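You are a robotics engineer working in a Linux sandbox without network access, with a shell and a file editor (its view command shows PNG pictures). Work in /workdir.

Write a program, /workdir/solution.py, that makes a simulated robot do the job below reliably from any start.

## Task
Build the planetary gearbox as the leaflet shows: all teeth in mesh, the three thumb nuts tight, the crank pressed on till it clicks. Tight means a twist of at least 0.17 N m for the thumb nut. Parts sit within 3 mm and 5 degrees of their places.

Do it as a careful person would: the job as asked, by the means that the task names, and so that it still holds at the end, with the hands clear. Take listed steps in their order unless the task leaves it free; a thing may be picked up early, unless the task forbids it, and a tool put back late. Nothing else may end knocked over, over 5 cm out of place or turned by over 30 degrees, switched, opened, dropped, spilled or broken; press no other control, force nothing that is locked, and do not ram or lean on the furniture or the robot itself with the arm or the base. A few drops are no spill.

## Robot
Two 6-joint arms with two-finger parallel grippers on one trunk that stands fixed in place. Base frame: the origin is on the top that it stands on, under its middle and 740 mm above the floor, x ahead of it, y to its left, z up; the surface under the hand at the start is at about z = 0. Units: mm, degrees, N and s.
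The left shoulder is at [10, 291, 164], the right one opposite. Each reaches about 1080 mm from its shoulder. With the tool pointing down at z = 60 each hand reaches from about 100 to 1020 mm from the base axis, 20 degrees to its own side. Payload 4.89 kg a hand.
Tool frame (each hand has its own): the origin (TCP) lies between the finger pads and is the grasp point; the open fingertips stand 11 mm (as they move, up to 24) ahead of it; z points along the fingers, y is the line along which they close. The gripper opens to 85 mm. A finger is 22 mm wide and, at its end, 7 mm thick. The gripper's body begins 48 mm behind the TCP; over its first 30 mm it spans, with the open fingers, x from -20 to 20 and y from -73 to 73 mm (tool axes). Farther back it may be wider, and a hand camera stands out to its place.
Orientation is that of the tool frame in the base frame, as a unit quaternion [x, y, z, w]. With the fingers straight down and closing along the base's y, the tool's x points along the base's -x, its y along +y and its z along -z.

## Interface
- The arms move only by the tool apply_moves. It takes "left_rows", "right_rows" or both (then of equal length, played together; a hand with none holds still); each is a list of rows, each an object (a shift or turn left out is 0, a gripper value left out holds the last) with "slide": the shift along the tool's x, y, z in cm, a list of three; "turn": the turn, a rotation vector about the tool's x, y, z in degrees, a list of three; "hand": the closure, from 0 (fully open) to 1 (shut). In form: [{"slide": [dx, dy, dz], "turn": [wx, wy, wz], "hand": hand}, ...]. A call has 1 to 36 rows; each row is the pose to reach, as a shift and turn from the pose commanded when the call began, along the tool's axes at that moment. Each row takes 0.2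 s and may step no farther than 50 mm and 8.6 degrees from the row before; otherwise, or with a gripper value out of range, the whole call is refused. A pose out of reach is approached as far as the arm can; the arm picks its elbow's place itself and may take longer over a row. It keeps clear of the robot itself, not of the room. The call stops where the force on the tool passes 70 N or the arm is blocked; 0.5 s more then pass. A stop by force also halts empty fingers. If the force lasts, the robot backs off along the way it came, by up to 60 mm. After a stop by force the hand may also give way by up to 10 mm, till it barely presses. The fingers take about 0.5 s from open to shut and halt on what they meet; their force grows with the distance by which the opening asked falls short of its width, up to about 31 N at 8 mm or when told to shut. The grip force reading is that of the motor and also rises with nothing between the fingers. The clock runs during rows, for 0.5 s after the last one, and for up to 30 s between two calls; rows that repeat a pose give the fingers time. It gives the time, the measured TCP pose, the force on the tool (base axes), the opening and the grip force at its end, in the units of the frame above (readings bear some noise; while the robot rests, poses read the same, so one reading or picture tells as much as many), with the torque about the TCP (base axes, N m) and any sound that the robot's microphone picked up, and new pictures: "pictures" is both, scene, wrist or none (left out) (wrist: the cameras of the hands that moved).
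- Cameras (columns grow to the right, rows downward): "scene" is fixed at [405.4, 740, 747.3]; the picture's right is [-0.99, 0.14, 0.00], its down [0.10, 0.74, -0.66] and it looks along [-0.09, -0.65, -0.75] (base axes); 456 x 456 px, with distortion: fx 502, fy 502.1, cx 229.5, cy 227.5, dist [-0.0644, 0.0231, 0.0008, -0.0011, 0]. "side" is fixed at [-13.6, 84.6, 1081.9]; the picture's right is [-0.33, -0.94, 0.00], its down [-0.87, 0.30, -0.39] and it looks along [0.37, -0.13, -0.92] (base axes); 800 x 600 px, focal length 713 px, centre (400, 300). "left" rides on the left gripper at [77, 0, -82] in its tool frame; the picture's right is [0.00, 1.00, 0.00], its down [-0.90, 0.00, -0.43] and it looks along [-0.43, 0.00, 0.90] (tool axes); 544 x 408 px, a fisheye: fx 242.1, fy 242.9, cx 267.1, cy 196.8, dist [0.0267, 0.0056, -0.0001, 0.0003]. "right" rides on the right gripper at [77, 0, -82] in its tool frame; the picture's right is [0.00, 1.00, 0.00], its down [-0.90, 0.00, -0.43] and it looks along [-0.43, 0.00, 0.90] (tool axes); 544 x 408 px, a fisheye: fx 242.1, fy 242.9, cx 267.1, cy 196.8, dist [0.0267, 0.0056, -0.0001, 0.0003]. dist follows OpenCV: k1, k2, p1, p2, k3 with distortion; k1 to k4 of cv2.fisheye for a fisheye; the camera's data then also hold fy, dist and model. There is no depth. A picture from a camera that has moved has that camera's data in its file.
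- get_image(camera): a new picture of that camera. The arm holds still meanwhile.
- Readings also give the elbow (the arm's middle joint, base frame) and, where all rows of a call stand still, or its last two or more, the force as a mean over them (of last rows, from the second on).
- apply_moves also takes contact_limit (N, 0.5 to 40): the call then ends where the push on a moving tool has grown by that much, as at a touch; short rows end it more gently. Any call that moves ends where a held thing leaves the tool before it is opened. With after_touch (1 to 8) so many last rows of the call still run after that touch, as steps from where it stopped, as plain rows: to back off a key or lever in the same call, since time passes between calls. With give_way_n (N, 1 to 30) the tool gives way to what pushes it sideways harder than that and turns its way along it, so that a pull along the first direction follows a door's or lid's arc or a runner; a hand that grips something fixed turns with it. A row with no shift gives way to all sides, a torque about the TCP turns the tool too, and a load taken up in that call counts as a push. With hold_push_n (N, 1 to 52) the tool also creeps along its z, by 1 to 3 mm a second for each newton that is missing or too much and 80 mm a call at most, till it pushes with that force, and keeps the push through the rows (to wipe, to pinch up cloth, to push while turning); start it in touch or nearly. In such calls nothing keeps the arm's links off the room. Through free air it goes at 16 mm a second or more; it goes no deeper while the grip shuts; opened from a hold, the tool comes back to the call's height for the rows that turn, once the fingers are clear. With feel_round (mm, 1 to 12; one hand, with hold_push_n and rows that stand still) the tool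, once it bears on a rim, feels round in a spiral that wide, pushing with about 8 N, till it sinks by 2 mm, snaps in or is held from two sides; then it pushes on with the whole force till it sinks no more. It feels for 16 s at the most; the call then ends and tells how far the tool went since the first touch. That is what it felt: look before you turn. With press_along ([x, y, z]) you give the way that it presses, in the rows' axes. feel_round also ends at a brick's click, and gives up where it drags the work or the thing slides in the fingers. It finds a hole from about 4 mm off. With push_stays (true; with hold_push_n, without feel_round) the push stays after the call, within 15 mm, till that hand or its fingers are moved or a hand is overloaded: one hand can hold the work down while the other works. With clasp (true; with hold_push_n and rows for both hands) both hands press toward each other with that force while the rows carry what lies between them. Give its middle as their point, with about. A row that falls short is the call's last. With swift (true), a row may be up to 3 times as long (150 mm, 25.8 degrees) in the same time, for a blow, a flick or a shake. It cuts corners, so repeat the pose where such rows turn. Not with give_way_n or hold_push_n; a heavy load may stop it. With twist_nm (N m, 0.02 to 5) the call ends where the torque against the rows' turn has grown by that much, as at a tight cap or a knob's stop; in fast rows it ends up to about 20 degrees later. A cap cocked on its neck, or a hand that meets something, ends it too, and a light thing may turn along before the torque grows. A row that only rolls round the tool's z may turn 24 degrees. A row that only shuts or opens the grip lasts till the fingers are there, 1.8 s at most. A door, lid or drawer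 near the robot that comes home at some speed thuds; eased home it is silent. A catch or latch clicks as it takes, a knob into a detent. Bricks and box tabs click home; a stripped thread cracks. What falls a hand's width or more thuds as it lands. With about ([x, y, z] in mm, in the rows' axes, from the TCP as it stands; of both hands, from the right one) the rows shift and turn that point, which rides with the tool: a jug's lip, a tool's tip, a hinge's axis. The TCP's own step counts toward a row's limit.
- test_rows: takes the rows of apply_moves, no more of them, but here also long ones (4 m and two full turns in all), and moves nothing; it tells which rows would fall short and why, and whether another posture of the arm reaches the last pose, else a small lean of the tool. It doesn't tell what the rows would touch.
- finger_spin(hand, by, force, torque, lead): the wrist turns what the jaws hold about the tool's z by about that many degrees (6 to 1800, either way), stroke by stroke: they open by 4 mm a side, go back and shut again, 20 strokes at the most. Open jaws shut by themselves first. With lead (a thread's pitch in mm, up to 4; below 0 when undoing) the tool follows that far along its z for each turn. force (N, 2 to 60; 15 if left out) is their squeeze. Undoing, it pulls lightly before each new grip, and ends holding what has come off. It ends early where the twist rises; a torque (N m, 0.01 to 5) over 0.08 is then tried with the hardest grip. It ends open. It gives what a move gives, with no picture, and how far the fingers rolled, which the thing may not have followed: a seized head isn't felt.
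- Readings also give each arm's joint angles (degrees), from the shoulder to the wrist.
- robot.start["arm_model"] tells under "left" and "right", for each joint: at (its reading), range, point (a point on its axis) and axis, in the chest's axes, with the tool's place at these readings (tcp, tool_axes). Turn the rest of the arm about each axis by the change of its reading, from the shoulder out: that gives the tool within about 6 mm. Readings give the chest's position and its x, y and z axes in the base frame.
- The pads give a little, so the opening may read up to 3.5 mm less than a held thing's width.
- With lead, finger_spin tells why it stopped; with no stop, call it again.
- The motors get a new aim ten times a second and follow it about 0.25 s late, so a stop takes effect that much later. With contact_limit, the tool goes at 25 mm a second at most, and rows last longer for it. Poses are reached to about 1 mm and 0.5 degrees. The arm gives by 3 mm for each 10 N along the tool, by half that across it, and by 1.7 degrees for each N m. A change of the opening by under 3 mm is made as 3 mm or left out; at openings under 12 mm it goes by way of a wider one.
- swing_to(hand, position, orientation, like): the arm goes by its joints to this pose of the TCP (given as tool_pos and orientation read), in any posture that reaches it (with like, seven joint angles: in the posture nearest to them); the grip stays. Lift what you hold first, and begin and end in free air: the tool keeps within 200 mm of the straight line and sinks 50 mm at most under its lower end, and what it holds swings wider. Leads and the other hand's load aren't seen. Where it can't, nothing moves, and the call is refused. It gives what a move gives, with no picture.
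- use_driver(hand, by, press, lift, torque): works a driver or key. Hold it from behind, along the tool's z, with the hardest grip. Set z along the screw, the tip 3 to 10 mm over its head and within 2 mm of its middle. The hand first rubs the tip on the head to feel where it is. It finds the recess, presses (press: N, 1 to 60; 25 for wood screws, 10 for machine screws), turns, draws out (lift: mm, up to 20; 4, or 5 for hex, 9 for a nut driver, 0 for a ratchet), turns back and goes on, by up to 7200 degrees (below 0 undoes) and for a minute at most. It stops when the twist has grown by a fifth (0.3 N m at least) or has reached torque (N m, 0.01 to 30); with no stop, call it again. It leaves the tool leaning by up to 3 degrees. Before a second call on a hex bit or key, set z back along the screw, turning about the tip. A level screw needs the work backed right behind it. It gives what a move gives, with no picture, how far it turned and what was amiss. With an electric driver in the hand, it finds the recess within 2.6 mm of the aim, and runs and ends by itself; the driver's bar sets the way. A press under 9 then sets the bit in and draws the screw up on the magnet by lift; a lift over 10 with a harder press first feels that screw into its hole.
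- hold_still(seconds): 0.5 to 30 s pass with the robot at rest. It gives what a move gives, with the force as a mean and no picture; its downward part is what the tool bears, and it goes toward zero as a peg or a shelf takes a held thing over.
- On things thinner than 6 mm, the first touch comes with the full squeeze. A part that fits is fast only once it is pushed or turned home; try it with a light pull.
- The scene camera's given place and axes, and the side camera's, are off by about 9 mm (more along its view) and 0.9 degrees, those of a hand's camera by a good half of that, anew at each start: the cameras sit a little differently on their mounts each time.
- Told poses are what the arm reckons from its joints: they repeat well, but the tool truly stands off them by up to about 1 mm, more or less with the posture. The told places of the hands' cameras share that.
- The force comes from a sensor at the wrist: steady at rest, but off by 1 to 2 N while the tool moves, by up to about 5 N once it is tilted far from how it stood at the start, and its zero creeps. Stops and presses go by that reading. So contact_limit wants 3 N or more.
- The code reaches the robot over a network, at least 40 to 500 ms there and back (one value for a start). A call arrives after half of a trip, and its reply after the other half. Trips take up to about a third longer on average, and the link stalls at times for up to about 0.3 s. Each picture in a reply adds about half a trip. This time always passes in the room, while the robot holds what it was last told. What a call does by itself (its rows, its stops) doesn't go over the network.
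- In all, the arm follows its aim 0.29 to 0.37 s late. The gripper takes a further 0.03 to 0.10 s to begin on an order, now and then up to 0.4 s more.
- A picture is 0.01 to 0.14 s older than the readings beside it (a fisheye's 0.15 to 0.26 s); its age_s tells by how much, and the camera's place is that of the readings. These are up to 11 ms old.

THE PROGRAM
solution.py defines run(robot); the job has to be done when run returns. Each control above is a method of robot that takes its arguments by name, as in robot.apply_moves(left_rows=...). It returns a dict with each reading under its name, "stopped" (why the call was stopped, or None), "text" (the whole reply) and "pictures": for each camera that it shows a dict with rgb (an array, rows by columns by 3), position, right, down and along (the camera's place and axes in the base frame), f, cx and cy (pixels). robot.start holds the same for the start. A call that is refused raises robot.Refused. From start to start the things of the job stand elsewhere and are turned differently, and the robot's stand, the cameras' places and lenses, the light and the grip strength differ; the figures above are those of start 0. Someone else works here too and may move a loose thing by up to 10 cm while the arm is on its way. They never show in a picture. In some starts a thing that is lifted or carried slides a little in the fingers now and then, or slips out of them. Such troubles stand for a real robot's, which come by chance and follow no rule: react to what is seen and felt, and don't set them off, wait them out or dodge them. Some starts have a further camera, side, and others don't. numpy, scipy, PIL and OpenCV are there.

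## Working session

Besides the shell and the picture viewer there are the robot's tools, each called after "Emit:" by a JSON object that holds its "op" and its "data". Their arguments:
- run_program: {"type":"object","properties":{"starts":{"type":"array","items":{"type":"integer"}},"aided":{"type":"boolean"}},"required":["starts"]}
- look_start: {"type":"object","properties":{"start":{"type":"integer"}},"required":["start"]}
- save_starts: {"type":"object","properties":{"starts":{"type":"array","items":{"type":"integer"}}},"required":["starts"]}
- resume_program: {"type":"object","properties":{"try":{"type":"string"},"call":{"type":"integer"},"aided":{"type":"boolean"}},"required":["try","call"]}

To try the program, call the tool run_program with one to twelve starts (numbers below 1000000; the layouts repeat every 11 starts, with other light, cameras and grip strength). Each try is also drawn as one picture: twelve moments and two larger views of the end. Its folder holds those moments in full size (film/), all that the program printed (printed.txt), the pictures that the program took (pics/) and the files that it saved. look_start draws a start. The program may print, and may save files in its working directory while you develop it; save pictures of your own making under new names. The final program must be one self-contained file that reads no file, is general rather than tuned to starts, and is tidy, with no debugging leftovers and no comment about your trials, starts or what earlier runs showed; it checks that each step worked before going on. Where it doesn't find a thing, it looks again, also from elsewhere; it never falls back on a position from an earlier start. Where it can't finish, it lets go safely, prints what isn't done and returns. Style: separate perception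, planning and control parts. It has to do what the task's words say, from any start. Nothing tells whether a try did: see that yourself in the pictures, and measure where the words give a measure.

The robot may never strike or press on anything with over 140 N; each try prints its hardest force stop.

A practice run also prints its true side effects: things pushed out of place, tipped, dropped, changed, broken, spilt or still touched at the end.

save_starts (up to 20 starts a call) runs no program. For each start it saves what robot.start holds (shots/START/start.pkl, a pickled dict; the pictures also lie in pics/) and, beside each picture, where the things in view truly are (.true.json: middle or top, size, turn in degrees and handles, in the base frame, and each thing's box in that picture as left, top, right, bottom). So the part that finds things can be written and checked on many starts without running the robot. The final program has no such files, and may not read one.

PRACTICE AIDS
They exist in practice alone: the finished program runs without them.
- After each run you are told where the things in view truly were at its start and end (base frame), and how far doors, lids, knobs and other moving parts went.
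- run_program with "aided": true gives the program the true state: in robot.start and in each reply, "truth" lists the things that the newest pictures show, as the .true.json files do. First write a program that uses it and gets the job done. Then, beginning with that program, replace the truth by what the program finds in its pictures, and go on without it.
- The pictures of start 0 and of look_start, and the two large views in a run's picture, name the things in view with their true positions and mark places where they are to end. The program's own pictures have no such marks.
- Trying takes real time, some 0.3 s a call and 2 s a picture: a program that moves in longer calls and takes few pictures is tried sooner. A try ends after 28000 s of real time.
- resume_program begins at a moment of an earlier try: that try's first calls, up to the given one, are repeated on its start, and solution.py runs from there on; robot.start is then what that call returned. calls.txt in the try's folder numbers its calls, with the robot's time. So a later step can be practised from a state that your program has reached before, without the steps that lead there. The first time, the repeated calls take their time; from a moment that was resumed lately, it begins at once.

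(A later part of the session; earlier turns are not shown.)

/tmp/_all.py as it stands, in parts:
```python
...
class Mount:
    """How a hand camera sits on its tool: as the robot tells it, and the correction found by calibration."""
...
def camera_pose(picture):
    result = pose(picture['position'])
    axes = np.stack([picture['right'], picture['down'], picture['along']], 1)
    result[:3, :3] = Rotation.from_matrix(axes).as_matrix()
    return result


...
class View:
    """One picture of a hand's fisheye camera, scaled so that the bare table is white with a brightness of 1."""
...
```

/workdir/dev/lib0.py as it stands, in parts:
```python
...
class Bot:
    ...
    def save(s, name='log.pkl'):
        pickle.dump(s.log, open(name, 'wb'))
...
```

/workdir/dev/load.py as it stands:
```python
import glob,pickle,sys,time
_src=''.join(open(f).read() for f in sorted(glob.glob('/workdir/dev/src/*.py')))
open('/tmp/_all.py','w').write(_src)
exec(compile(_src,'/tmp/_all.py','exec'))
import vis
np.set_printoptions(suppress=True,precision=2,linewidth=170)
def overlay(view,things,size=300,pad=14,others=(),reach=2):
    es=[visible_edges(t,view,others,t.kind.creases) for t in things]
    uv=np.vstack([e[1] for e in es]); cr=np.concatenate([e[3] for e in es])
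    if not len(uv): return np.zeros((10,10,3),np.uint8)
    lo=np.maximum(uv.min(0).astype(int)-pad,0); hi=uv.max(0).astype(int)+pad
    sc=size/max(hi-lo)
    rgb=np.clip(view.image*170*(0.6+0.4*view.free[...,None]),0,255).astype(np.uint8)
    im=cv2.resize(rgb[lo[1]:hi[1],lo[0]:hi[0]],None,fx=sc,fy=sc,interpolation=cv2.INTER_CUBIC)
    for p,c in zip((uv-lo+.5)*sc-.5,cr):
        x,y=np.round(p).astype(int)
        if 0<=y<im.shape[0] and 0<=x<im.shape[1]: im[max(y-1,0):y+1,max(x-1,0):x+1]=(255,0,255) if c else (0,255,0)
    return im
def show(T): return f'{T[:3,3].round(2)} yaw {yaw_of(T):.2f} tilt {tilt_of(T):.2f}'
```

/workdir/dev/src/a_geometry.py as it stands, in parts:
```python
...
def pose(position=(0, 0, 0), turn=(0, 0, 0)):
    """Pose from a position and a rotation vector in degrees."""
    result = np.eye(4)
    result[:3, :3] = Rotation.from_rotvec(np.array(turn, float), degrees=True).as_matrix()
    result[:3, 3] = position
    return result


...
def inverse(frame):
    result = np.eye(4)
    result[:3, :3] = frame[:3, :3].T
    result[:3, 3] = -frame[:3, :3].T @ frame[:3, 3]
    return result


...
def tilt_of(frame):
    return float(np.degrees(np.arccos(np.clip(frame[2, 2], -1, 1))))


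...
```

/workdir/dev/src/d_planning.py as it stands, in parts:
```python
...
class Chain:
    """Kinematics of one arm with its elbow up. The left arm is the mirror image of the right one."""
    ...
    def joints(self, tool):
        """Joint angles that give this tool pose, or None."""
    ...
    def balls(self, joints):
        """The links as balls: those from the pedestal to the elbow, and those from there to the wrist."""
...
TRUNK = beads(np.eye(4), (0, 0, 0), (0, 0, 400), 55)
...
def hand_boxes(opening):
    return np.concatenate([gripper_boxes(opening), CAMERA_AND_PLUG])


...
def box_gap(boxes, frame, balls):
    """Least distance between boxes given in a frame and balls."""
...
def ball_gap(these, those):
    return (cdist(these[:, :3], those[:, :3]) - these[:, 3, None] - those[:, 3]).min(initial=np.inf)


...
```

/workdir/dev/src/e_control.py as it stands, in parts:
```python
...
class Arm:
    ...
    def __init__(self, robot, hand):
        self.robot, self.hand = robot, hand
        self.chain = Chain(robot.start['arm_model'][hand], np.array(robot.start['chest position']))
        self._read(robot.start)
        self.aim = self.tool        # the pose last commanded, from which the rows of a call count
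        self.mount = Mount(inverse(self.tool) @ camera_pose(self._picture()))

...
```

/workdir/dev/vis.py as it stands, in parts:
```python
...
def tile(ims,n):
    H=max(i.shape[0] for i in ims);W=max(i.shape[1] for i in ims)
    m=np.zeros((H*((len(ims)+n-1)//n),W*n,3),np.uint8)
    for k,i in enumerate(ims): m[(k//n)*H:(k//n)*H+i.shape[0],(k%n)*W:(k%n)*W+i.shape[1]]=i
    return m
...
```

Emit:
{"op": "run_program", "data": {"starts": [0,1,2,3,4,5,6,7,8,9,10]}}

```text
start 0: the program ran to its end; ended at 101 s after 528 calls; force stops 0; side effects: none; picture: runs/007_start0/film.png
truly, at the start (base frame, mm): gearbox base middle [270.0, -40.0, 29.0], turned -129.0 degrees; ring gear middle [228.0, 211.0, 10.0], turned -87.0 degrees; planet carrier middle [278.0, 391.0, 14.0], turned 121.0 degrees; planet gear middle [364.0, 120.0, 12.0], turned 125.0 degrees; planet gear middle [458.0, -52.0, 12.0], turned 120.0 degrees; planet gear middle [425.0, 222.0, 12.0], turned -76.0 degrees; sun gear middle [483.0, 331.0, 26.0], turned 122.0 degrees; spacer middle [277.0, -308.0, 8.0], turned -152.0 degrees; spacer middle [439.0, -453.0, 8.0], turned -97.0 degrees; spacer middle [230.0, -285.0, 8.0], turned -114.0 degrees; bearing bridge middle [374.0, -323.0, 7.0], turned 96.0 degrees; thumb nut middle [457.0, 53.0, 7.0], turned 112.0 degrees; thumb nut middle [235.0, -406.0, 7.0], turned 118.0 degrees; thumb nut middle [453.0, -155.0, 7.0], turned -26.0 degrees; crank middle [197.0, -214.0, 10.0], turned -153.0 degrees; gearbox leaflet middle [624.0, -52.0, 133.0], turned -86.0 degrees
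truly, at the end (base frame, mm): gearbox base middle [270.0, -40.0, 29.0], turned -129.0 degrees; ring gear middle [228.0, 211.0, 10.0], turned -87.0 degrees; planet carrier middle [278.0, 391.0, 14.0], turned 121.0 degrees; planet gear middle [364.0, 120.0, 12.0], turned 125.0 degrees; planet gear middle [458.0, -52.0, 12.0], turned 120.0 degrees; planet gear middle [425.0, 222.0, 12.0], turned -76.0 degrees; sun gear middle [483.0, 331.0, 26.0], turned 122.0 degrees; spacer middle [277.0, -308.0, 8.0], turned -152.0 degrees; spacer middle [439.0, -453.0, 8.0], turned -97.0 degrees; spacer middle [230.0, -285.0, 8.0], turned -114.0 degrees; bearing bridge middle [374.0, -323.0, 7.0], turned 96.0 degrees; thumb nut middle [457.0, 53.0, 7.0], turned 112.0 degrees; thumb nut middle [235.0, -406.0, 7.0], turned 118.0 degrees; thumb nut middle [453.0, -155.0, 7.0], turned -26.0 degrees; crank middle [197.0, -214.0, 10.0], turned -153.0 degrees
calls 528 real 92 cpu 11

start 1: the program ran to its end; ended at 41 s after 28 calls; force stops 0; side effects: none; picture: runs/007_start1/film.png
truly, at the start (base frame, mm): gearbox base middle [297.0, 93.0, 29.0], turned -81.0 degrees; ring gear middle [318.0, 296.0, 10.0], turned -87.0 degrees; planet carrier middle [259.0, 439.0, 14.0], turned -177.0 degrees; planet gear middle [443.0, 202.0, 12.0], turned -74.0 degrees; planet gear middle [397.0, 573.0, 12.0], turned -151.0 degrees; planet gear middle [474.0, 449.0, 12.0], turned -26.0 degrees; sun gear middle [97.0, 139.0, 26.0], turned -119.0 degrees; spacer middle [168.0, 9.0, 8.0], turned -35.0 degrees; spacer middle [193.0, -33.0, 8.0], turned -40.0 degrees; spacer middle [205.0, -280.0, 8.0], turned -159.0 degrees; bearing bridge middle [395.0, -122.0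, 7.0], turned 23.0 degrees; thumb nut middle [241.0, -171.0, 7.0], turned 52.0 degrees; thumb nut middle [349.0, -310.0, 7.0], turned -73.0 degrees; thumb nut middle [464.0, 138.0, 7.0], turned -150.0 degrees; crank middle [380.0, -391.0, 10.0], turned 157.0 degrees; gearbox leaflet middle [634.0, 70.0, 133.0], turned -90.0 degrees
truly, at the end (base frame, mm): gearbox base middle [297.0, 93.0, 29.0], turned -81.0 degrees; ring gear middle [318.0, 296.0, 10.0], turned -87.0 degrees; planet carrier middle [259.0, 439.0, 14.0], turned -177.0 degrees; planet gear middle [443.0, 202.0, 12.0], turned -74.0 degrees; planet gear middle [397.0, 573.0, 12.0], turned -151.0 degrees; planet gear middle [474.0, 449.0, 12.0], turned -26.0 degrees; sun gear middle [97.0, 139.0, 26.0], turned -119.0 degrees; spacer middle [168.0, 9.0, 8.0], turned -35.0 degrees; spacer middle [193.0, -33.0, 8.0], turned -40.0 degrees; spacer middle [205.0, -280.0, 8.0], turned -159.0 degrees; bearing bridge middle [395.0, -122.0, 7.0], turned 23.0 degrees; thumb nut middle [241.0, -171.0, 7.0], turned 52.0 degrees; thumb nut middle [349.0, -310.0, 7.0], turned -73.0 degrees; thumb nut middle [464.0, 138.0, 7.0], turned -150.0 degrees; crank middle [380.0, -391.0, 10.0], turned 157.0 degrees
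calls 28 real 21 cpu 2

start 2: the program ran to its end; ended at 44 s after 28 calls; force stops 0; side effects: none; picture: runs/007_start2/film.png
truly, at the start (base frame, mm): gearbox base middle [286.0, 29.0, 29.0], turned 96.0 degrees; ring gear middle [229.0, 219.0, 10.0], turned 94.0 degrees; planet carrier middle [395.0, 258.0, 14.0], turned 64.0 degrees; planet gear middle [239.0, 347.0, 12.0], turned -83.0 degrees; planet gear middle [382.0, -108.0, 12.0], turned -96.0 degrees; planet gear middle [87.0, 159.0, 12.0], turned 147.0 degrees; sun gear middle [360.0, 459.0, 26.0], turned -45.0 degrees; spacer middle [334.0, -128.0, 8.0], turned 94.0 degrees; spacer middle [432.0, 37.0, 8.0], turned 136.0 degrees; spacer middle [228.0, -397.0, 8.0], turned -13.0 degrees; bearing bridge middle [306.0, -238.0, 7.0], turned 89.0 degrees; thumb nut middle [123.0, -194.0, 7.0], turned -144.0 degrees; thumb nut middle [441.0, 136.0, 7.0], turned -61.0 degrees; thumb nut middle [152.0, 16.0, 7.0], turned -47.0 degrees; crank middle [452.0, -340.0, 10.0], turned -29.0 degrees; gearbox leaflet middle [594.0, -2.0, 133.0], turned -90.0 degrees
truly, at the end (base frame, mm): gearbox base middle [286.0, 29.0, 29.0], turned 96.0 degrees; ring gear middle [229.0, 219.0, 10.0], turned 94.0 degrees; planet carrier middle [395.0, 258.0, 14.0], turned 64.0 degrees; planet gear middle [239.0, 347.0, 12.0], turned -83.0 degrees; planet gear middle [382.0, -108.0, 12.0], turned -96.0 degrees; planet gear middle [87.0, 159.0, 12.0], turned 147.0 degrees; sun gear middle [360.0, 459.0, 26.0], turned -45.0 degrees; spacer middle [334.0, -128.0, 8.0], turned 94.0 degrees; spacer middle [432.0, 37.0, 8.0], turned 136.0 degrees; spacer middle [228.0, -397.0, 8.0], turned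 -13.0 degrees; bearing bridge middle [306.0, -238.0, 7.0], turned 89.0 degrees; thumb nut middle [123.0, -194.0, 7.0], turned -144.0 degrees; thumb nut middle [441.0, 136.0, 7.0], turned -61.0 degrees; thumb nut middle [152.0, 16.0, 7.0], turned -47.0 degrees; crank middle [452.0, -340.0, 10.0], turned -29.0 degrees
calls 28 real 22 cpu 2

start 3: the program ran to its end; ended at 49 s after 28 calls; force stops 0; side effects: none; picture: runs/007_start3/film.png
truly, at the start (base frame, mm): gearbox base middle [315.0, -33.0, 29.0], turned -89.0 degrees; ring gear middle [137.0, 168.0, 10.0], turned 164.0 degrees; planet carrier middle [222.0, 475.0, 14.0], turned 86.0 degrees; planet gear middle [406.0, 149.0, 12.0], turned 2.0 degrees; planet gear middle [451.0, 79.0, 12.0], turned 80.0 degrees; planet gear middle [322.0, 253.0, 12.0], turned 174.0 degrees; sun gear middle [245.0, 322.0, 26.0], turned -156.0 degrees; spacer middle [473.0, -400.0, 8.0], turned -125.0 degrees; spacer middle [187.0, -13.0, 8.0], turned 15.0 degrees; spacer middle [464.0, -102.0, 8.0], turned -171.0 degrees; bearing bridge middle [380.0, -289.0, 7.0], turned -4.0 degrees; thumb nut middle [237.0, -280.0, 7.0], turned -30.0 degrees; thumb nut middle [104.0, -214.0, 7.0], turned -133.0 degrees; thumb nut middle [176.0, -157.0, 7.0], turned 162.0 degrees; crank middle [259.0, -421.0, 10.0], turned 150.0 degrees; gearbox leaflet middle [614.0, -36.0, 133.0], turned -90.0 degrees
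truly, at the end (base frame, mm): gearbox base middle [315.0, -33.0, 29.0], turned -89.0 degrees; ring gear middle [137.0, 168.0, 10.0], turned 164.0 degrees; planet carrier middle [222.0, 475.0, 14.0], turned 86.0 degrees; planet gear middle [406.0, 149.0, 12.0], turned 2.0 degrees; planet gear middle [451.0, 79.0, 12.0], turned 80.0 degrees; planet gear middle [322.0, 253.0, 12.0], turned 174.0 degrees; sun gear middle [245.0, 322.0, 26.0], turned -156.0 degrees; spacer middle [473.0, -400.0, 8.0], turned -125.0 degrees; spacer middle [187.0, -13.0, 8.0], turned 15.0 degrees; spacer middle [464.0, -102.0, 8.0], turned -171.0 degrees; bearing bridge middle [380.0, -289.0, 7.0], turned -4.0 degrees; thumb nut middle [237.0, -280.0, 7.0], turned -30.0 degrees; thumb nut middle [104.0, -214.0, 7.0], turned -133.0 degrees; thumb nut middle [176.0, -157.0, 7.0], turned 162.0 degrees; crank middle [259.0, -421.0, 10.0], turned 150.0 degrees
calls 28 real 25 cpu 2

start 4: the program ran to its end; ended at 40 s after 28 calls; force stops 0; side effects: none; picture: runs/007_start4/film.png
truly, at the start (base frame, mm): gearbox base middle [207.0, -31.0, 29.0], turned 177.0 degrees; ring gear middle [94.0, 180.0, 10.0], turned -42.0 degrees; planet carrier middle [182.0, 520.0, 14.0], turned -103.0 degrees; planet gear middle [375.0, -86.0, 12.0], turned 158.0 degrees; planet gear middle [385.0, 118.0, 12.0], turned -60.0 degrees; planet gear middle [490.0, 498.0, 12.0], turned -35.0 degrees; sun gear middle [200.0, 382.0, 26.0], turned -93.0 degrees; spacer middle [400.0, -28.0, 8.0], turned -3.0 degrees; spacer middle [421.0, -190.0, 8.0], turned -180.0 degrees; spacer middle [366.0, -253.0, 8.0], turned -128.0 degrees; bearing bridge middle [343.0, -357.0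, 7.0], turned -92.0 degrees; thumb nut middle [216.0, -334.0, 7.0], turned 98.0 degrees; thumb nut middle [302.0, -154.0, 7.0], turned 158.0 degrees; thumb nut middle [195.0, -268.0, 7.0], turned -162.0 degrees; crank middle [294.0, -237.0, 10.0], turned -93.0 degrees; gearbox leaflet middle [571.0, 73.0, 133.0], turned -93.0 degrees
truly, at the end (base frame, mm): gearbox base middle [207.0, -31.0, 29.0], turned 177.0 degrees; ring gear middle [94.0, 180.0, 10.0], turned -42.0 degrees; planet carrier middle [182.0, 520.0, 14.0], turned -103.0 degrees; planet gear middle [375.0, -86.0, 12.0], turned 158.0 degrees; planet gear middle [385.0, 118.0, 12.0], turned -60.0 degrees; planet gear middle [490.0, 498.0, 12.0], turned -35.0 degrees; sun gear middle [200.0, 382.0, 26.0], turned -93.0 degrees; spacer middle [400.0, -28.0, 8.0], turned -3.0 degrees; spacer middle [421.0, -190.0, 8.0], turned -180.0 degrees; spacer middle [366.0, -253.0, 8.0], turned -128.0 degrees; bearing bridge middle [343.0, -357.0, 7.0], turned -92.0 degrees; thumb nut middle [216.0, -334.0, 7.0], turned 98.0 degrees; thumb nut middle [302.0, -154.0, 7.0], turned 158.0 degrees; thumb nut middle [195.0, -268.0, 7.0], turned -162.0 degrees; crank middle [294.0, -237.0, 10.0], turned -93.0 degrees
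calls 28 real 21 cpu 2

start 5: the program ran to its end; ended at 43 s after 28 calls; force stops 0; side effects: none; picture: runs/007_start5/film.png
truly, at the start (base frame, mm): gearbox base middle [386.0, -71.0, 29.0], turned 122.0 degrees; ring gear middle [351.0, 331.0, 10.0], turned -91.0 degrees; planet carrier middle [103.0, 177.0, 14.0], turned -132.0 degrees; planet gear middle [464.0, 391.0, 12.0], turned 165.0 degrees; planet gear middle [468.0, 205.0, 12.0], turned -173.0 degrees; planet gear middle [221.0, 463.0, 12.0], turned 58.0 degrees; sun gear middle [411.0, 134.0, 26.0], turned -35.0 degrees; spacer middle [195.0, -263.0, 8.0], turned 12.0 degrees; spacer middle [249.0, 222.0, 8.0], turned 19.0 degrees; spacer middle [250.0, -191.0, 8.0], turned -93.0 degrees; bearing bridge middle [404.0, -318.0, 7.0], turned -79.0 degrees; thumb nut middle [227.0, -55.0, 7.0], turned -50.0 degrees; thumb nut middle [160.0, -28.0, 7.0], turned -167.0 degrees; thumb nut middle [234.0, 113.0, 7.0], turned 171.0 degrees; crank middle [140.0, -207.0, 10.0], turned 28.0 degrees; gearbox leaflet middle [634.0, 70.0, 133.0], turned -90.0 degrees
truly, at the end (base frame, mm): gearbox base middle [386.0, -71.0, 29.0], turned 122.0 degrees; ring gear middle [351.0, 331.0, 10.0], turned -91.0 degrees; planet carrier middle [103.0, 177.0, 14.0], turned -132.0 degrees; planet gear middle [464.0, 391.0, 12.0], turned 165.0 degrees; planet gear middle [468.0, 205.0, 12.0], turned -173.0 degrees; planet gear middle [221.0, 463.0, 12.0], turned 58.0 degrees; sun gear middle [411.0, 134.0, 26.0], turned -35.0 degrees; spacer middle [195.0, -263.0, 8.0], turned 12.0 degrees; spacer middle [249.0, 222.0, 8.0], turned 19.0 degrees; spacer middle [250.0, -191.0, 8.0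], turned -93.0 degrees; bearing bridge middle [404.0, -318.0, 7.0], turned -79.0 degrees; thumb nut middle [227.0, -55.0, 7.0], turned -50.0 degrees; thumb nut middle [160.0, -28.0, 7.0], turned -167.0 degrees; thumb nut middle [234.0, 113.0, 7.0], turned 171.0 degrees; crank middle [140.0, -207.0, 10.0], turned 28.0 degrees
calls 28 real 22 cpu 2

start 6: the program ran to its end; ended at 52 s after 28 calls; force stops 0; side effects: none; picture: runs/007_start6/film.png
truly, at the start (base frame, mm): gearbox base middle [276.0, 0.0, 29.0], turned -79.0 degrees; ring gear middle [329.0, 190.0, 10.0], turned -91.0 degrees; planet carrier middle [543.0, 327.0, 14.0], turned -92.0 degrees; planet gear middle [447.0, 141.0, 12.0], turned 99.0 degrees; planet gear middle [490.0, 408.0, 12.0], turned 177.0 degrees; planet gear middle [206.0, 167.0, 12.0], turned 3.0 degrees; sun gear middle [139.0, 118.0, 26.0], turned 171.0 degrees; spacer middle [429.0, -234.0, 8.0], turned -4.0 degrees; spacer middle [244.0, -127.0, 8.0], turned 141.0 degrees; spacer middle [120.0, -139.0, 8.0], turned -7.0 degrees; bearing bridge middle [381.0, -357.0, 7.0], turned -72.0 degrees; thumb nut middle [313.0, -169.0, 7.0], turned -113.0 degrees; thumb nut middle [449.0, -45.0, 7.0], turned -118.0 degrees; thumb nut middle [401.0, -140.0, 7.0], turned 125.0 degrees; crank middle [245.0, -285.0, 10.0], turned -121.0 degrees; gearbox leaflet middle [616.0, 10.0, 133.0], turned -83.0 degrees
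truly, at the end (base frame, mm): gearbox base middle [276.0, 0.0, 29.0], turned -79.0 degrees; ring gear middle [329.0, 190.0, 10.0], turned -91.0 degrees; planet carrier middle [543.0, 327.0, 14.0], turned -92.0 degrees; planet gear middle [447.0, 141.0, 12.0], turned 99.0 degrees; planet gear middle [490.0, 408.0, 12.0], turned 177.0 degrees; planet gear middle [206.0, 167.0, 12.0], turned 3.0 degrees; sun gear middle [139.0, 118.0, 26.0], turned 171.0 degrees; spacer middle [429.0, -234.0, 8.0], turned -4.0 degrees; spacer middle [244.0, -127.0, 8.0], turned 141.0 degrees; spacer middle [120.0, -139.0, 8.0], turned -7.0 degrees; bearing bridge middle [381.0, -357.0, 7.0], turned -72.0 degrees; thumb nut middle [313.0, -169.0, 7.0], turned -113.0 degrees; thumb nut middle [449.0, -45.0, 7.0], turned -118.0 degrees; thumb nut middle [401.0, -140.0, 7.0], turned 125.0 degrees; crank middle [245.0, -285.0, 10.0], turned -121.0 degrees
calls 28 real 23 cpu 2

start 7: the program ran to its end; ended at 38 s after 28 calls; force stops 0; side effects: none; picture: runs/007_start7/film.png
truly, at the start (base frame, mm): gearbox base middle [225.0, -78.0, 29.0], turned 25.0 degrees; ring gear middle [372.0, 151.0, 10.0], turned -88.0 degrees; planet carrier middle [551.0, 256.0, 14.0], turned 153.0 degrees; planet gear middle [505.0, 367.0, 12.0], turned 150.0 degrees; planet gear middle [386.0, -117.0, 12.0], turned 95.0 degrees; planet gear middle [359.0, 294.0, 12.0], turned -78.0 degrees; sun gear middle [201.0, 250.0, 26.0], turned 30.0 degrees; spacer middle [348.0, -300.0, 8.0], turned 71.0 degrees; spacer middle [228.0, -330.0, 8.0], turned -178.0 degrees; spacer middle [220.0, -385.0, 8.0], turned 20.0 degrees; bearing bridge middle [437.0, -422.0, 7.0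], turned 123.0 degrees; thumb nut middle [438.0, -235.0, 7.0], turned 154.0 degrees; thumb nut middle [388.0, -36.0, 7.0], turned -105.0 degrees; thumb nut middle [292.0, -402.0, 7.0], turned 51.0 degrees; crank middle [178.0, -294.0, 10.0], turned 93.0 degrees; gearbox leaflet middle [640.0, -109.0, 133.0], turned -90.0 degrees
truly, at the end (base frame, mm): gearbox base middle [225.0, -78.0, 29.0], turned 25.0 degrees; ring gear middle [372.0, 151.0, 10.0], turned -88.0 degrees; planet carrier middle [551.0, 256.0, 14.0], turned 153.0 degrees; planet gear middle [505.0, 367.0, 12.0], turned 150.0 degrees; planet gear middle [386.0, -117.0, 12.0], turned 95.0 degrees; planet gear middle [359.0, 294.0, 12.0], turned -78.0 degrees; sun gear middle [201.0, 250.0, 26.0], turned 30.0 degrees; spacer middle [348.0, -300.0, 8.0], turned 71.0 degrees; spacer middle [228.0, -330.0, 8.0], turned -178.0 degrees; spacer middle [220.0, -385.0, 8.0], turned 20.0 degrees; bearing bridge middle [437.0, -422.0, 7.0], turned 123.0 degrees; thumb nut middle [438.0, -235.0, 7.0], turned 154.0 degrees; thumb nut middle [388.0, -36.0, 7.0], turned -105.0 degrees; thumb nut middle [292.0, -402.0, 7.0], turned 51.0 degrees; crank middle [178.0, -294.0, 10.0], turned 93.0 degrees; gearbox leaflet middle [640.0, -109.0, 133.0], turned -90.0 degrees
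calls 28 real 19 cpu 2

start 8: the program ran to its end; ended at 40 s after 28 calls; force stops 0; side effects: none; picture: runs/007_start8/film.png
truly, at the start (base frame, mm): gearbox base middle [187.0, 119.0, 29.0], turned -88.0 degrees; ring gear middle [392.0, 294.0, 10.0], turned -75.0 degrees; planet carrier middle [205.0, 545.0, 14.0], turned 133.0 degrees; planet gear middle [439.0, 52.0, 12.0], turned 41.0 degrees; planet gear middle [449.0, 478.0, 12.0], turned -171.0 degrees; planet gear middle [326.0, 461.0, 12.0], turned 98.0 degrees; sun gear middle [260.0, 338.0, 26.0], turned -138.0 degrees; spacer middle [411.0, -87.0, 8.0], turned -14.0 degrees; spacer middle [302.0, 13.0, 8.0], turned 68.0 degrees; spacer middle [155.0, -38.0, 8.0], turned -28.0 degrees; bearing bridge middle [161.0, -145.0, 7.0], turned 91.0 degrees; thumb nut middle [379.0, -302.0, 7.0], turned -18.0 degrees; thumb nut middle [331.0, -192.0, 7.0], turned -106.0 degrees; thumb nut middle [305.0, -271.0, 7.0], turned 13.0 degrees; crank middle [351.0, -58.0, 10.0], turned 15.0 degrees; gearbox leaflet middle [629.0, 43.0, 133.0], turned -91.0 degrees
truly, at the end (base frame, mm): gearbox base middle [187.0, 119.0, 29.0], turned -88.0 degrees; ring gear middle [392.0, 294.0, 10.0], turned -75.0 degrees; planet carrier middle [205.0, 545.0, 14.0], turned 133.0 degrees; planet gear middle [439.0, 52.0, 12.0], turned 41.0 degrees; planet gear middle [449.0, 478.0, 12.0], turned -171.0 degrees; planet gear middle [326.0, 461.0, 12.0], turned 98.0 degrees; sun gear middle [260.0, 338.0, 26.0], turned -138.0 degrees; spacer middle [411.0, -87.0, 8.0], turned -14.0 degrees; spacer middle [302.0, 13.0, 8.0], turned 68.0 degrees; spacer middle [155.0, -38.0, 8.0], turned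 -28.0 degrees; bearing bridge middle [161.0, -145.0, 7.0], turned 91.0 degrees; thumb nut middle [379.0, -302.0, 7.0], turned -18.0 degrees; thumb nut middle [331.0, -192.0, 7.0], turned -106.0 degrees; thumb nut middle [305.0, -271.0, 7.0], turned 13.0 degrees; crank middle [351.0, -58.0, 10.0], turned 15.0 degrees
calls 28 real 21 cpu 2

start 9: the program ran to its end; ended at 49 s after 28 calls; force stops 0; side effects: none; picture: runs/007_start9/film.png
truly, at the start (base frame, mm): gearbox base middle [278.0, -46.0, 29.0], turned 165.0 degrees; ring gear middle [375.0, 218.0, 10.0], turned 84.0 degrees; planet carrier middle [72.0, 113.0, 14.0], turned -92.0 degrees; planet gear middle [560.0, 214.0, 12.0], turned 147.0 degrees; planet gear middle [452.0, 43.0, 12.0], turned -157.0 degrees; planet gear middle [468.0, 431.0, 12.0], turned 29.0 degrees; sun gear middle [213.0, 246.0, 26.0], turned -85.0 degrees; spacer middle [105.0, -118.0, 8.0], turned 13.0 degrees; spacer middle [226.0, -338.0, 8.0], turned 45.0 degrees; spacer middle [453.0, -147.0, 8.0], turned 0.0 degrees; bearing bridge middle [434.0, -409.0, 7.0], turned 178.0 degrees; thumb nut middle [177.0, -406.0, 7.0], turned -92.0 degrees; thumb nut middle [272.0, -190.0, 7.0], turned 95.0 degrees; thumb nut middle [220.0, -215.0, 7.0], turned -77.0 degrees; crank middle [306.0, -298.0, 10.0], turned -62.0 degrees; gearbox leaflet middle [611.0, -48.0, 133.0], turned -95.0 degrees
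truly, at the end (base frame, mm): gearbox base middle [278.0, -46.0, 29.0], turned 165.0 degrees; ring gear middle [375.0, 218.0, 10.0], turned 84.0 degrees; planet carrier middle [72.0, 113.0, 14.0], turned -92.0 degrees; planet gear middle [560.0, 214.0, 12.0], turned 147.0 degrees; planet gear middle [452.0, 43.0, 12.0], turned -157.0 degrees; planet gear middle [468.0, 431.0, 12.0], turned 29.0 degrees; sun gear middle [213.0, 246.0, 26.0], turned -85.0 degrees; spacer middle [105.0, -118.0, 8.0], turned 13.0 degrees; spacer middle [226.0, -338.0, 8.0], turned 45.0 degrees; spacer middle [453.0, -147.0, 8.0], turned 0.0 degrees; bearing bridge middle [434.0, -409.0, 7.0], turned 178.0 degrees; thumb nut middle [177.0, -406.0, 7.0], turned -92.0 degrees; thumb nut middle [272.0, -190.0, 7.0], turned 95.0 degrees; thumb nut middle [220.0, -215.0, 7.0], turned -77.0 degrees; crank middle [306.0, -298.0, 10.0], turned -62.0 degrees
calls 28 real 24 cpu 2

start 10: the program ran to its end; ended at 49 s after 28 calls; force stops 0; side effects: none; picture: runs/007_start10/film.png
truly, at the start (base frame, mm): gearbox base middle [245.0, -60.0, 29.0], turned 0.0 degrees; ring gear middle [181.0, 174.0, 10.0], turned 74.0 degrees; planet carrier middle [502.0, 414.0, 14.0], turned 119.0 degrees; planet gear middle [403.0, -90.0, 12.0], turned 169.0 degrees; planet gear middle [419.0, 136.0, 12.0], turned -122.0 degrees; planet gear middle [395.0, 330.0, 12.0], turned 26.0 degrees; sun gear middle [318.0, 319.0, 26.0], turned 125.0 degrees; spacer middle [404.0, 2.0, 8.0], turned -87.0 degrees; spacer middle [193.0, -356.0, 8.0], turned 127.0 degrees; spacer middle [281.0, -255.0, 8.0], turned -144.0 degrees; bearing bridge middle [421.0, -250.0, 7.0],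 turned -99.0 degrees; thumb nut middle [498.0, -130.0, 7.0], turned -134.0 degrees; thumb nut middle [244.0, -346.0, 7.0], turned 9.0 degrees; thumb nut middle [419.0, -366.0, 7.0], turned -13.0 degrees; crank middle [97.0, -283.0, 10.0], turned -48.0 degrees; gearbox leaflet middle [634.0, -30.0, 133.0], turned -90.0 degrees
truly, at the end (base frame, mm): gearbox base middle [245.0, -60.0, 29.0], turned 0.0 degrees; ring gear middle [181.0, 174.0, 10.0], turned 74.0 degrees; planet carrier middle [502.0, 414.0, 14.0], turned 119.0 degrees; planet gear middle [403.0, -90.0, 12.0], turned 169.0 degrees; planet gear middle [419.0, 136.0, 12.0], turned -122.0 degrees; planet gear middle [395.0, 330.0, 12.0], turned 26.0 degrees; sun gear middle [318.0, 319.0, 26.0], turned 125.0 degrees; spacer middle [404.0, 2.0, 8.0], turned -87.0 degrees; spacer middle [193.0, -356.0, 8.0], turned 127.0 degrees; spacer middle [281.0, -255.0, 8.0], turned -144.0 degrees; bearing bridge middle [421.0, -250.0, 7.0], turned -99.0 degrees; thumb nut middle [498.0, -130.0, 7.0], turned -134.0 degrees; thumb nut middle [244.0, -346.0, 7.0], turned 9.0 degrees; thumb nut middle [419.0, -366.0, 7.0], turned -13.0 degrees; crank middle [97.0, -283.0, 10.0], turned -48.0 degrees
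calls 28 real 19 cpu 2
```

```bash
cd /workdir; cat >> dev/load.py <<'E'
def unpack(r):
    r=dict(r)
    if r.get('pictures'): r['pictures']={k:{**p,'rgb':cv2.imdecode(p['rgb'],1)} for k,p in r['pictures'].items()}
    return r
def load_rec(name):
    s,log=pickle.load(open(glob.glob(f'/workdir/runs/{name}*/rec.pkl')[0] if '_' not in name else f'/workdir/runs/{name}/rec.pkl','rb')); return unpack(s),log
def rec_views(name):
    """{call number: (hand, View)}"""
    s,log=load_rec(name); M={}; last=s; out={}
    for i,(n,kw,r) in enumerate(log,1):
        if n=='get_image':
            h=kw['camera']; p=unpack(r)['pictures'][h]
            if h not in M:
                T=pose(s[h+'_tool_pos']); T[:3,:3]=Rotation.from_quat(s[h+'_orientation']).as_matrix(); M[h]=Mount(inverse(T)@camera_pose(p))
            else: out[i]=(h,View(p,M[h],last[h+'_grip_width']))
        elif 'left_tool_pos' in r: last=r
    return out,M
def note(*a): print('   #',*a)
def rgb(view): return np.clip(view.image*170*(0.6+0.4*view.free[...,None]),0,255).astype(np.uint8)
E
cat > /tmp/t.py <<'E'
import sys,re; sys.path.insert(0,'/workdir/dev')
from load import *
D=pickle.load(open('/workdir/runs/007_start0/tests.pkl','rb'))
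s=pickle.load(open(f'/workdir/shots/0/start.pkl','rb')); c=Chain(s['arm_model']['right'],np.array(s['chest position']))
print(D[0][2]);print(D[1][2])
import collections
print(collections.Counter(re.sub(r'[\d.]+','#',m) for p,n,t in D for m in re.findall(r'\(row \d+: ([^;)]*)',t)[:1]))
def gaps(T):
    q=c.joints(T)
    if q is None: return None
    n,f=c.balls(q); B=hand_boxes(85)
    return np.array([ball_gap(f,n),box_gap(B,T,n),box_gap(B,T,TRUNK),ball_gap(f,TRUNK)]),q
rows=[]
for p,n,t in D:
    m=re.search(r'\(row (\d+): ([^;)]*)',t)
    if not m: k=len(p)
    else: k=int(m.group(1))-1
    if k<=n: continue
    ok=gaps(p[k-1]); bad=gaps(p[k]) if k<len(p) else None
    if ok and bad: rows.append(np.r_[ok[0],bad[0],p[k][2,3],tilt_of(p[k]@pose(turn=(180,0,0))),bad[1][5]])
R=np.array(rows); print(len(R))
for j in range(4): print(j,'ok min',np.percentile(R[:,j],[0,5,25,50]))
i=R[:,4:8].argmin(1)
for j in range(4):
    if (i==j).any(): print('limiting',j,(i==j).sum(),np.percentile(R[i==j,4+j],[0,25,50,75,90,100]))
print(R[np.argsort(-R[:,4:8].min(1))[:25]].round(0))
E
python /tmp/t.py
```

```text
right hand would fall short: row 5, 6, 7, 8, 9, 10, 11, 12, 13, 14, 15, 16, 17, 18, 19, 20, 21, 22, 23, 24, 25, 26, 27, 28, 29, 30, 31, 32, 33, 34, 35 (row 5: joint 6 at its end (1 is at the shoulder); short by 7.0 mm and 22.0 degrees; no clear posture reaches the last pose from here)
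right hand would fall short: row 29, 30, 31, 32, 33, 34, 35 (row 29: the arm would meet the robot's body; short by 4.0 mm and 0.0 degrees; no clear posture reaches the last pose from here; it does with the tool turned by [-29.0, 4.0, -6.0] degrees about the base axes)
Counter({"the arm would meet the robot's body": 382, 'joint # at its end (# is at the shoulder': 62, "the arm can't take that pose from this posture": 1})
370
0 ok min [35.85 40.77 46.61 56.46]
1 ok min [ 6.51 12.95 27.12 53.98]
2 ok min [-71.45 -43.78    nan    nan]
3 ok min [-87.11 -22.98 182.72 220.59]
limiting 0 130 [26.73 36.01 38.33 38.84 38.84 48.34]
limiting 1 183 [-6.5   7.03 14.02 22.62 35.03 56.63]
limiting 2 44 [-81.29 -51.46 -37.04 -20.31 -12.57  -3.57]
limiting 3 13 [-84.36 -69.41 -58.04 -41.18 -31.26 -26.08]
[[  98.   68.   inf  183.   98.   57.   inf  167.  220.    0.    7.]
 [  98.   64.   inf  199.   98.   53.   inf  183.  220.    0.   34.]
 [  57.   inf   inf  130.   48.   inf   inf  127.   25.   58. -126.]
 [  98.   63.   inf  198.   98.   48.   inf  183.  220.    0.  -41.]
 [  89.   49.   inf  152.   90.   47.   inf  125.  220.   13.  -11.]
 [  46.   90.   inf  324.   41.   76.   inf  309.   60.   37.   75.]
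 [  46.   93.   inf  323.   41.   80.   inf  308.   60.   34.   80.]
 [  47.   57.   inf  186.   40.   43.   inf  189.   60.    0.  149.]
 [  47.   59.   inf  203.   40.   46.   inf  203.   60.    0. -165.]
 [  47.   59.  138.  171.   40.   45.  145.  176.   60.    0.  152.]
 [  48.   89.   inf  292.   40.   77.   inf  286.   60.    6. -163.]
 [  47.   51.   inf  224.   40.   39.   inf  222.   60.    0. -143.]
 [  48.   inf   inf  336.   39.   inf   inf  328.   40.   35. -132.]
 [  47.   81.   inf  251.   39.   70.   inf  247.   40.    5.   89.]
 [  49.   inf   inf  271.   39.   inf   inf  265.   15.   34. -123.]
 [  98.   50.   inf  189.   98.   39.   inf  173.  220.    0.   35.]
 [  47.   77.   inf  184.   39.   64.   inf  187.   40.    0.  141.]
 [  47.   81.   inf  299.   39.   70.   inf  286.   40.    0. -150.]
 [  47.   73.   inf  299.   39.   61.   inf  285.   40.    0. -134.]
 [  47.   73.   inf  294.   39.   61.   inf  277.   40.    0.   48.]
 [  47.   53.   inf  193.   39.   41.   inf  195.   40.    0.  -35.]
 [  47.   53.   inf  294.   39.   42.   inf  277.   40.    0.  -36.]
 [  47.   73.   inf  189.   39.   61.   inf  191.   40.    0.   59.]
 [  47.   73.  142.  164.   39.   61.  151.  169.   40.    0.  -64.]
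 [  47.   74.   inf  189.   39.   61.   inf  191.   40.    0.  121.]]
numpy/lib/_function_base_impl.py:4671: RuntimeWarning: invalid value encountered in subtract
  diff_b_a = subtract(b, a)
```

```bash
cd /workdir; cat >> /tmp/t.py <<'E'
print('-----')
groups={'ped':slice(0,2),'col':slice(2,6),'sh':slice(6,11),'up':slice(11,25)}
rows=[]
for p,n,t in D:
    m=re.search(r'\(row (\d+): ([^;)]*)',t)
    k=len(p) if not m else int(m.group(1))-1
    if k<=n or k>=len(p): continue
    def g(T):
        q=c.joints(T)
        if q is None: return None
        N,f=c.balls(q); B=hand_boxes(85)
        return [min(ball_gap(f,N)-22,999)]+[min(box_gap(B,T,N[s_]),999) for s_ in groups.values()]+[min(box_gap(B,T,TRUNK[:3]),ball_gap(f,TRUNK[:3]))+20]
    a,b=g(p[k-1]),g(p[k])
    if a and b: rows.append(a+b+list(p[k][:3,3]))
R=np.array(rows); i=R[:,6:12].argmin(1)
for j,nm in enumerate(['far-22',*groups,'trunk+20']):
    print(nm,'ok',np.percentile(R[:,j],[0,2,10]),'bad',(i==j).sum(),np.percentile(R[i==j,6+j],[0,25,50,75,90,100]) if (i==j).any() else '')
print(R[R[:,5]<40][:,[5,11,12,13,14]].round(0)[:40])
E
python /tmp/t.py 2>&1 | sed -n '/-----/,$p'
```

```text
-----
far-22 ok [13.85 18.1  21.36] bad 173 [ 4.73 14.26 16.33 16.84 18.33 82.02]
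ped ok [11.41 29.03 75.16] bad 9 [ 1.64  9.82 16.78 23.11 24.8  26.76]
col ok [13.45 33.21 52.65] bad 3 [11.79 13.15 14.51 16.99 18.48 19.47]
sh ok [ 6.51 10.56 18.38] bad 133 [-6.5   5.53  9.9  16.78 20.38 56.63]
up ok [19.1  23.93 31.67] bad 0 
trunk+20 ok [-8.66 -1.32 15.27] bad 52 [-13.79  -5.66   2.78   9.36  27.16  62.29]
[[ 36.  36.  97.  54. 100.]
 [ 13.   3. 111.  18.  15.]
 [ 20.  11. 119.  15.  15.]
 [ -3.  -5.  48. -44.  25.]
 [ 14.   4. 114.  -7.  15.]
 [  0. -10. 121.  17.  25.]
 [ -7. -11.  69.  27.  15.]
 [  2.  -8.  90.  17.  25.]
 [ 17.   7. 117.  -6.  15.]
 [ 15.   6.  94. -68.  15.]
 [ -8. -13.  61. -36.  15.]
 [  4.  -1.  90.  58.  25.]
 [ 11.   4.  95. -53.  15.]
 [ -5.  -7.  92.  25.  25.]
 [  4.  -2.  79. -34.  25.]
 [  4.  -6.  97.  15.  40.]
 [ 14.   8.  96.  69.  25.]
 [  5.  -2.  77.  17. 100.]
 [  2.  -3.  68.   9. 100.]
 [  1.  -7.  90.  -9.  40.]
 [ 19.  12.  64. -17.  60.]
 [  6.  -4. 109. -40.  15.]
 [ 33.  26. 213. -83.  40.]
 [  1.  -6.  88.  15.  15.]
 [ 35.  35.  21.  12. 150.]
 [  3.  -5.  66. -23. 100.]
 [ 14.   7.  86.  27.  60.]
 [ -3. -11.  89. -18.  15.]
 [ 28.  27.  53.  63.  60.]
 [ -0.  -9.  60.  17. 100.]
 [  9.   1.  39. -33. 100.]
 [ 12.   9.  87.  82.  15.]
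 [ 10.   7.  87. -66. 100.]
 [  3.  -3.  96.  51.  25.]
 [ 18.  10.  68. -17.  60.]
 [  9.   5.  77.  69.  60.]
 [ 20.  17.  79. -53. 100.]
 [ 12.   2. 192. -37.  15.]
 [ -9. -14.  70.  10.  15.]
 [  9.   9.  82. -33.  40.]]
```

```bash
cd /workdir/dev; cat > /tmp/t2.py <<'E'
import sys; sys.path.insert(0,'/workdir/dev')
from load import *
V,M=rec_views('007_start9')
vs=[v for h,v in V.values()]
vis.save('a',vis.tile([rgb(v) for v in vs[:9]],3))
E
python /tmp/t2.py
```

```text
(no output)
```

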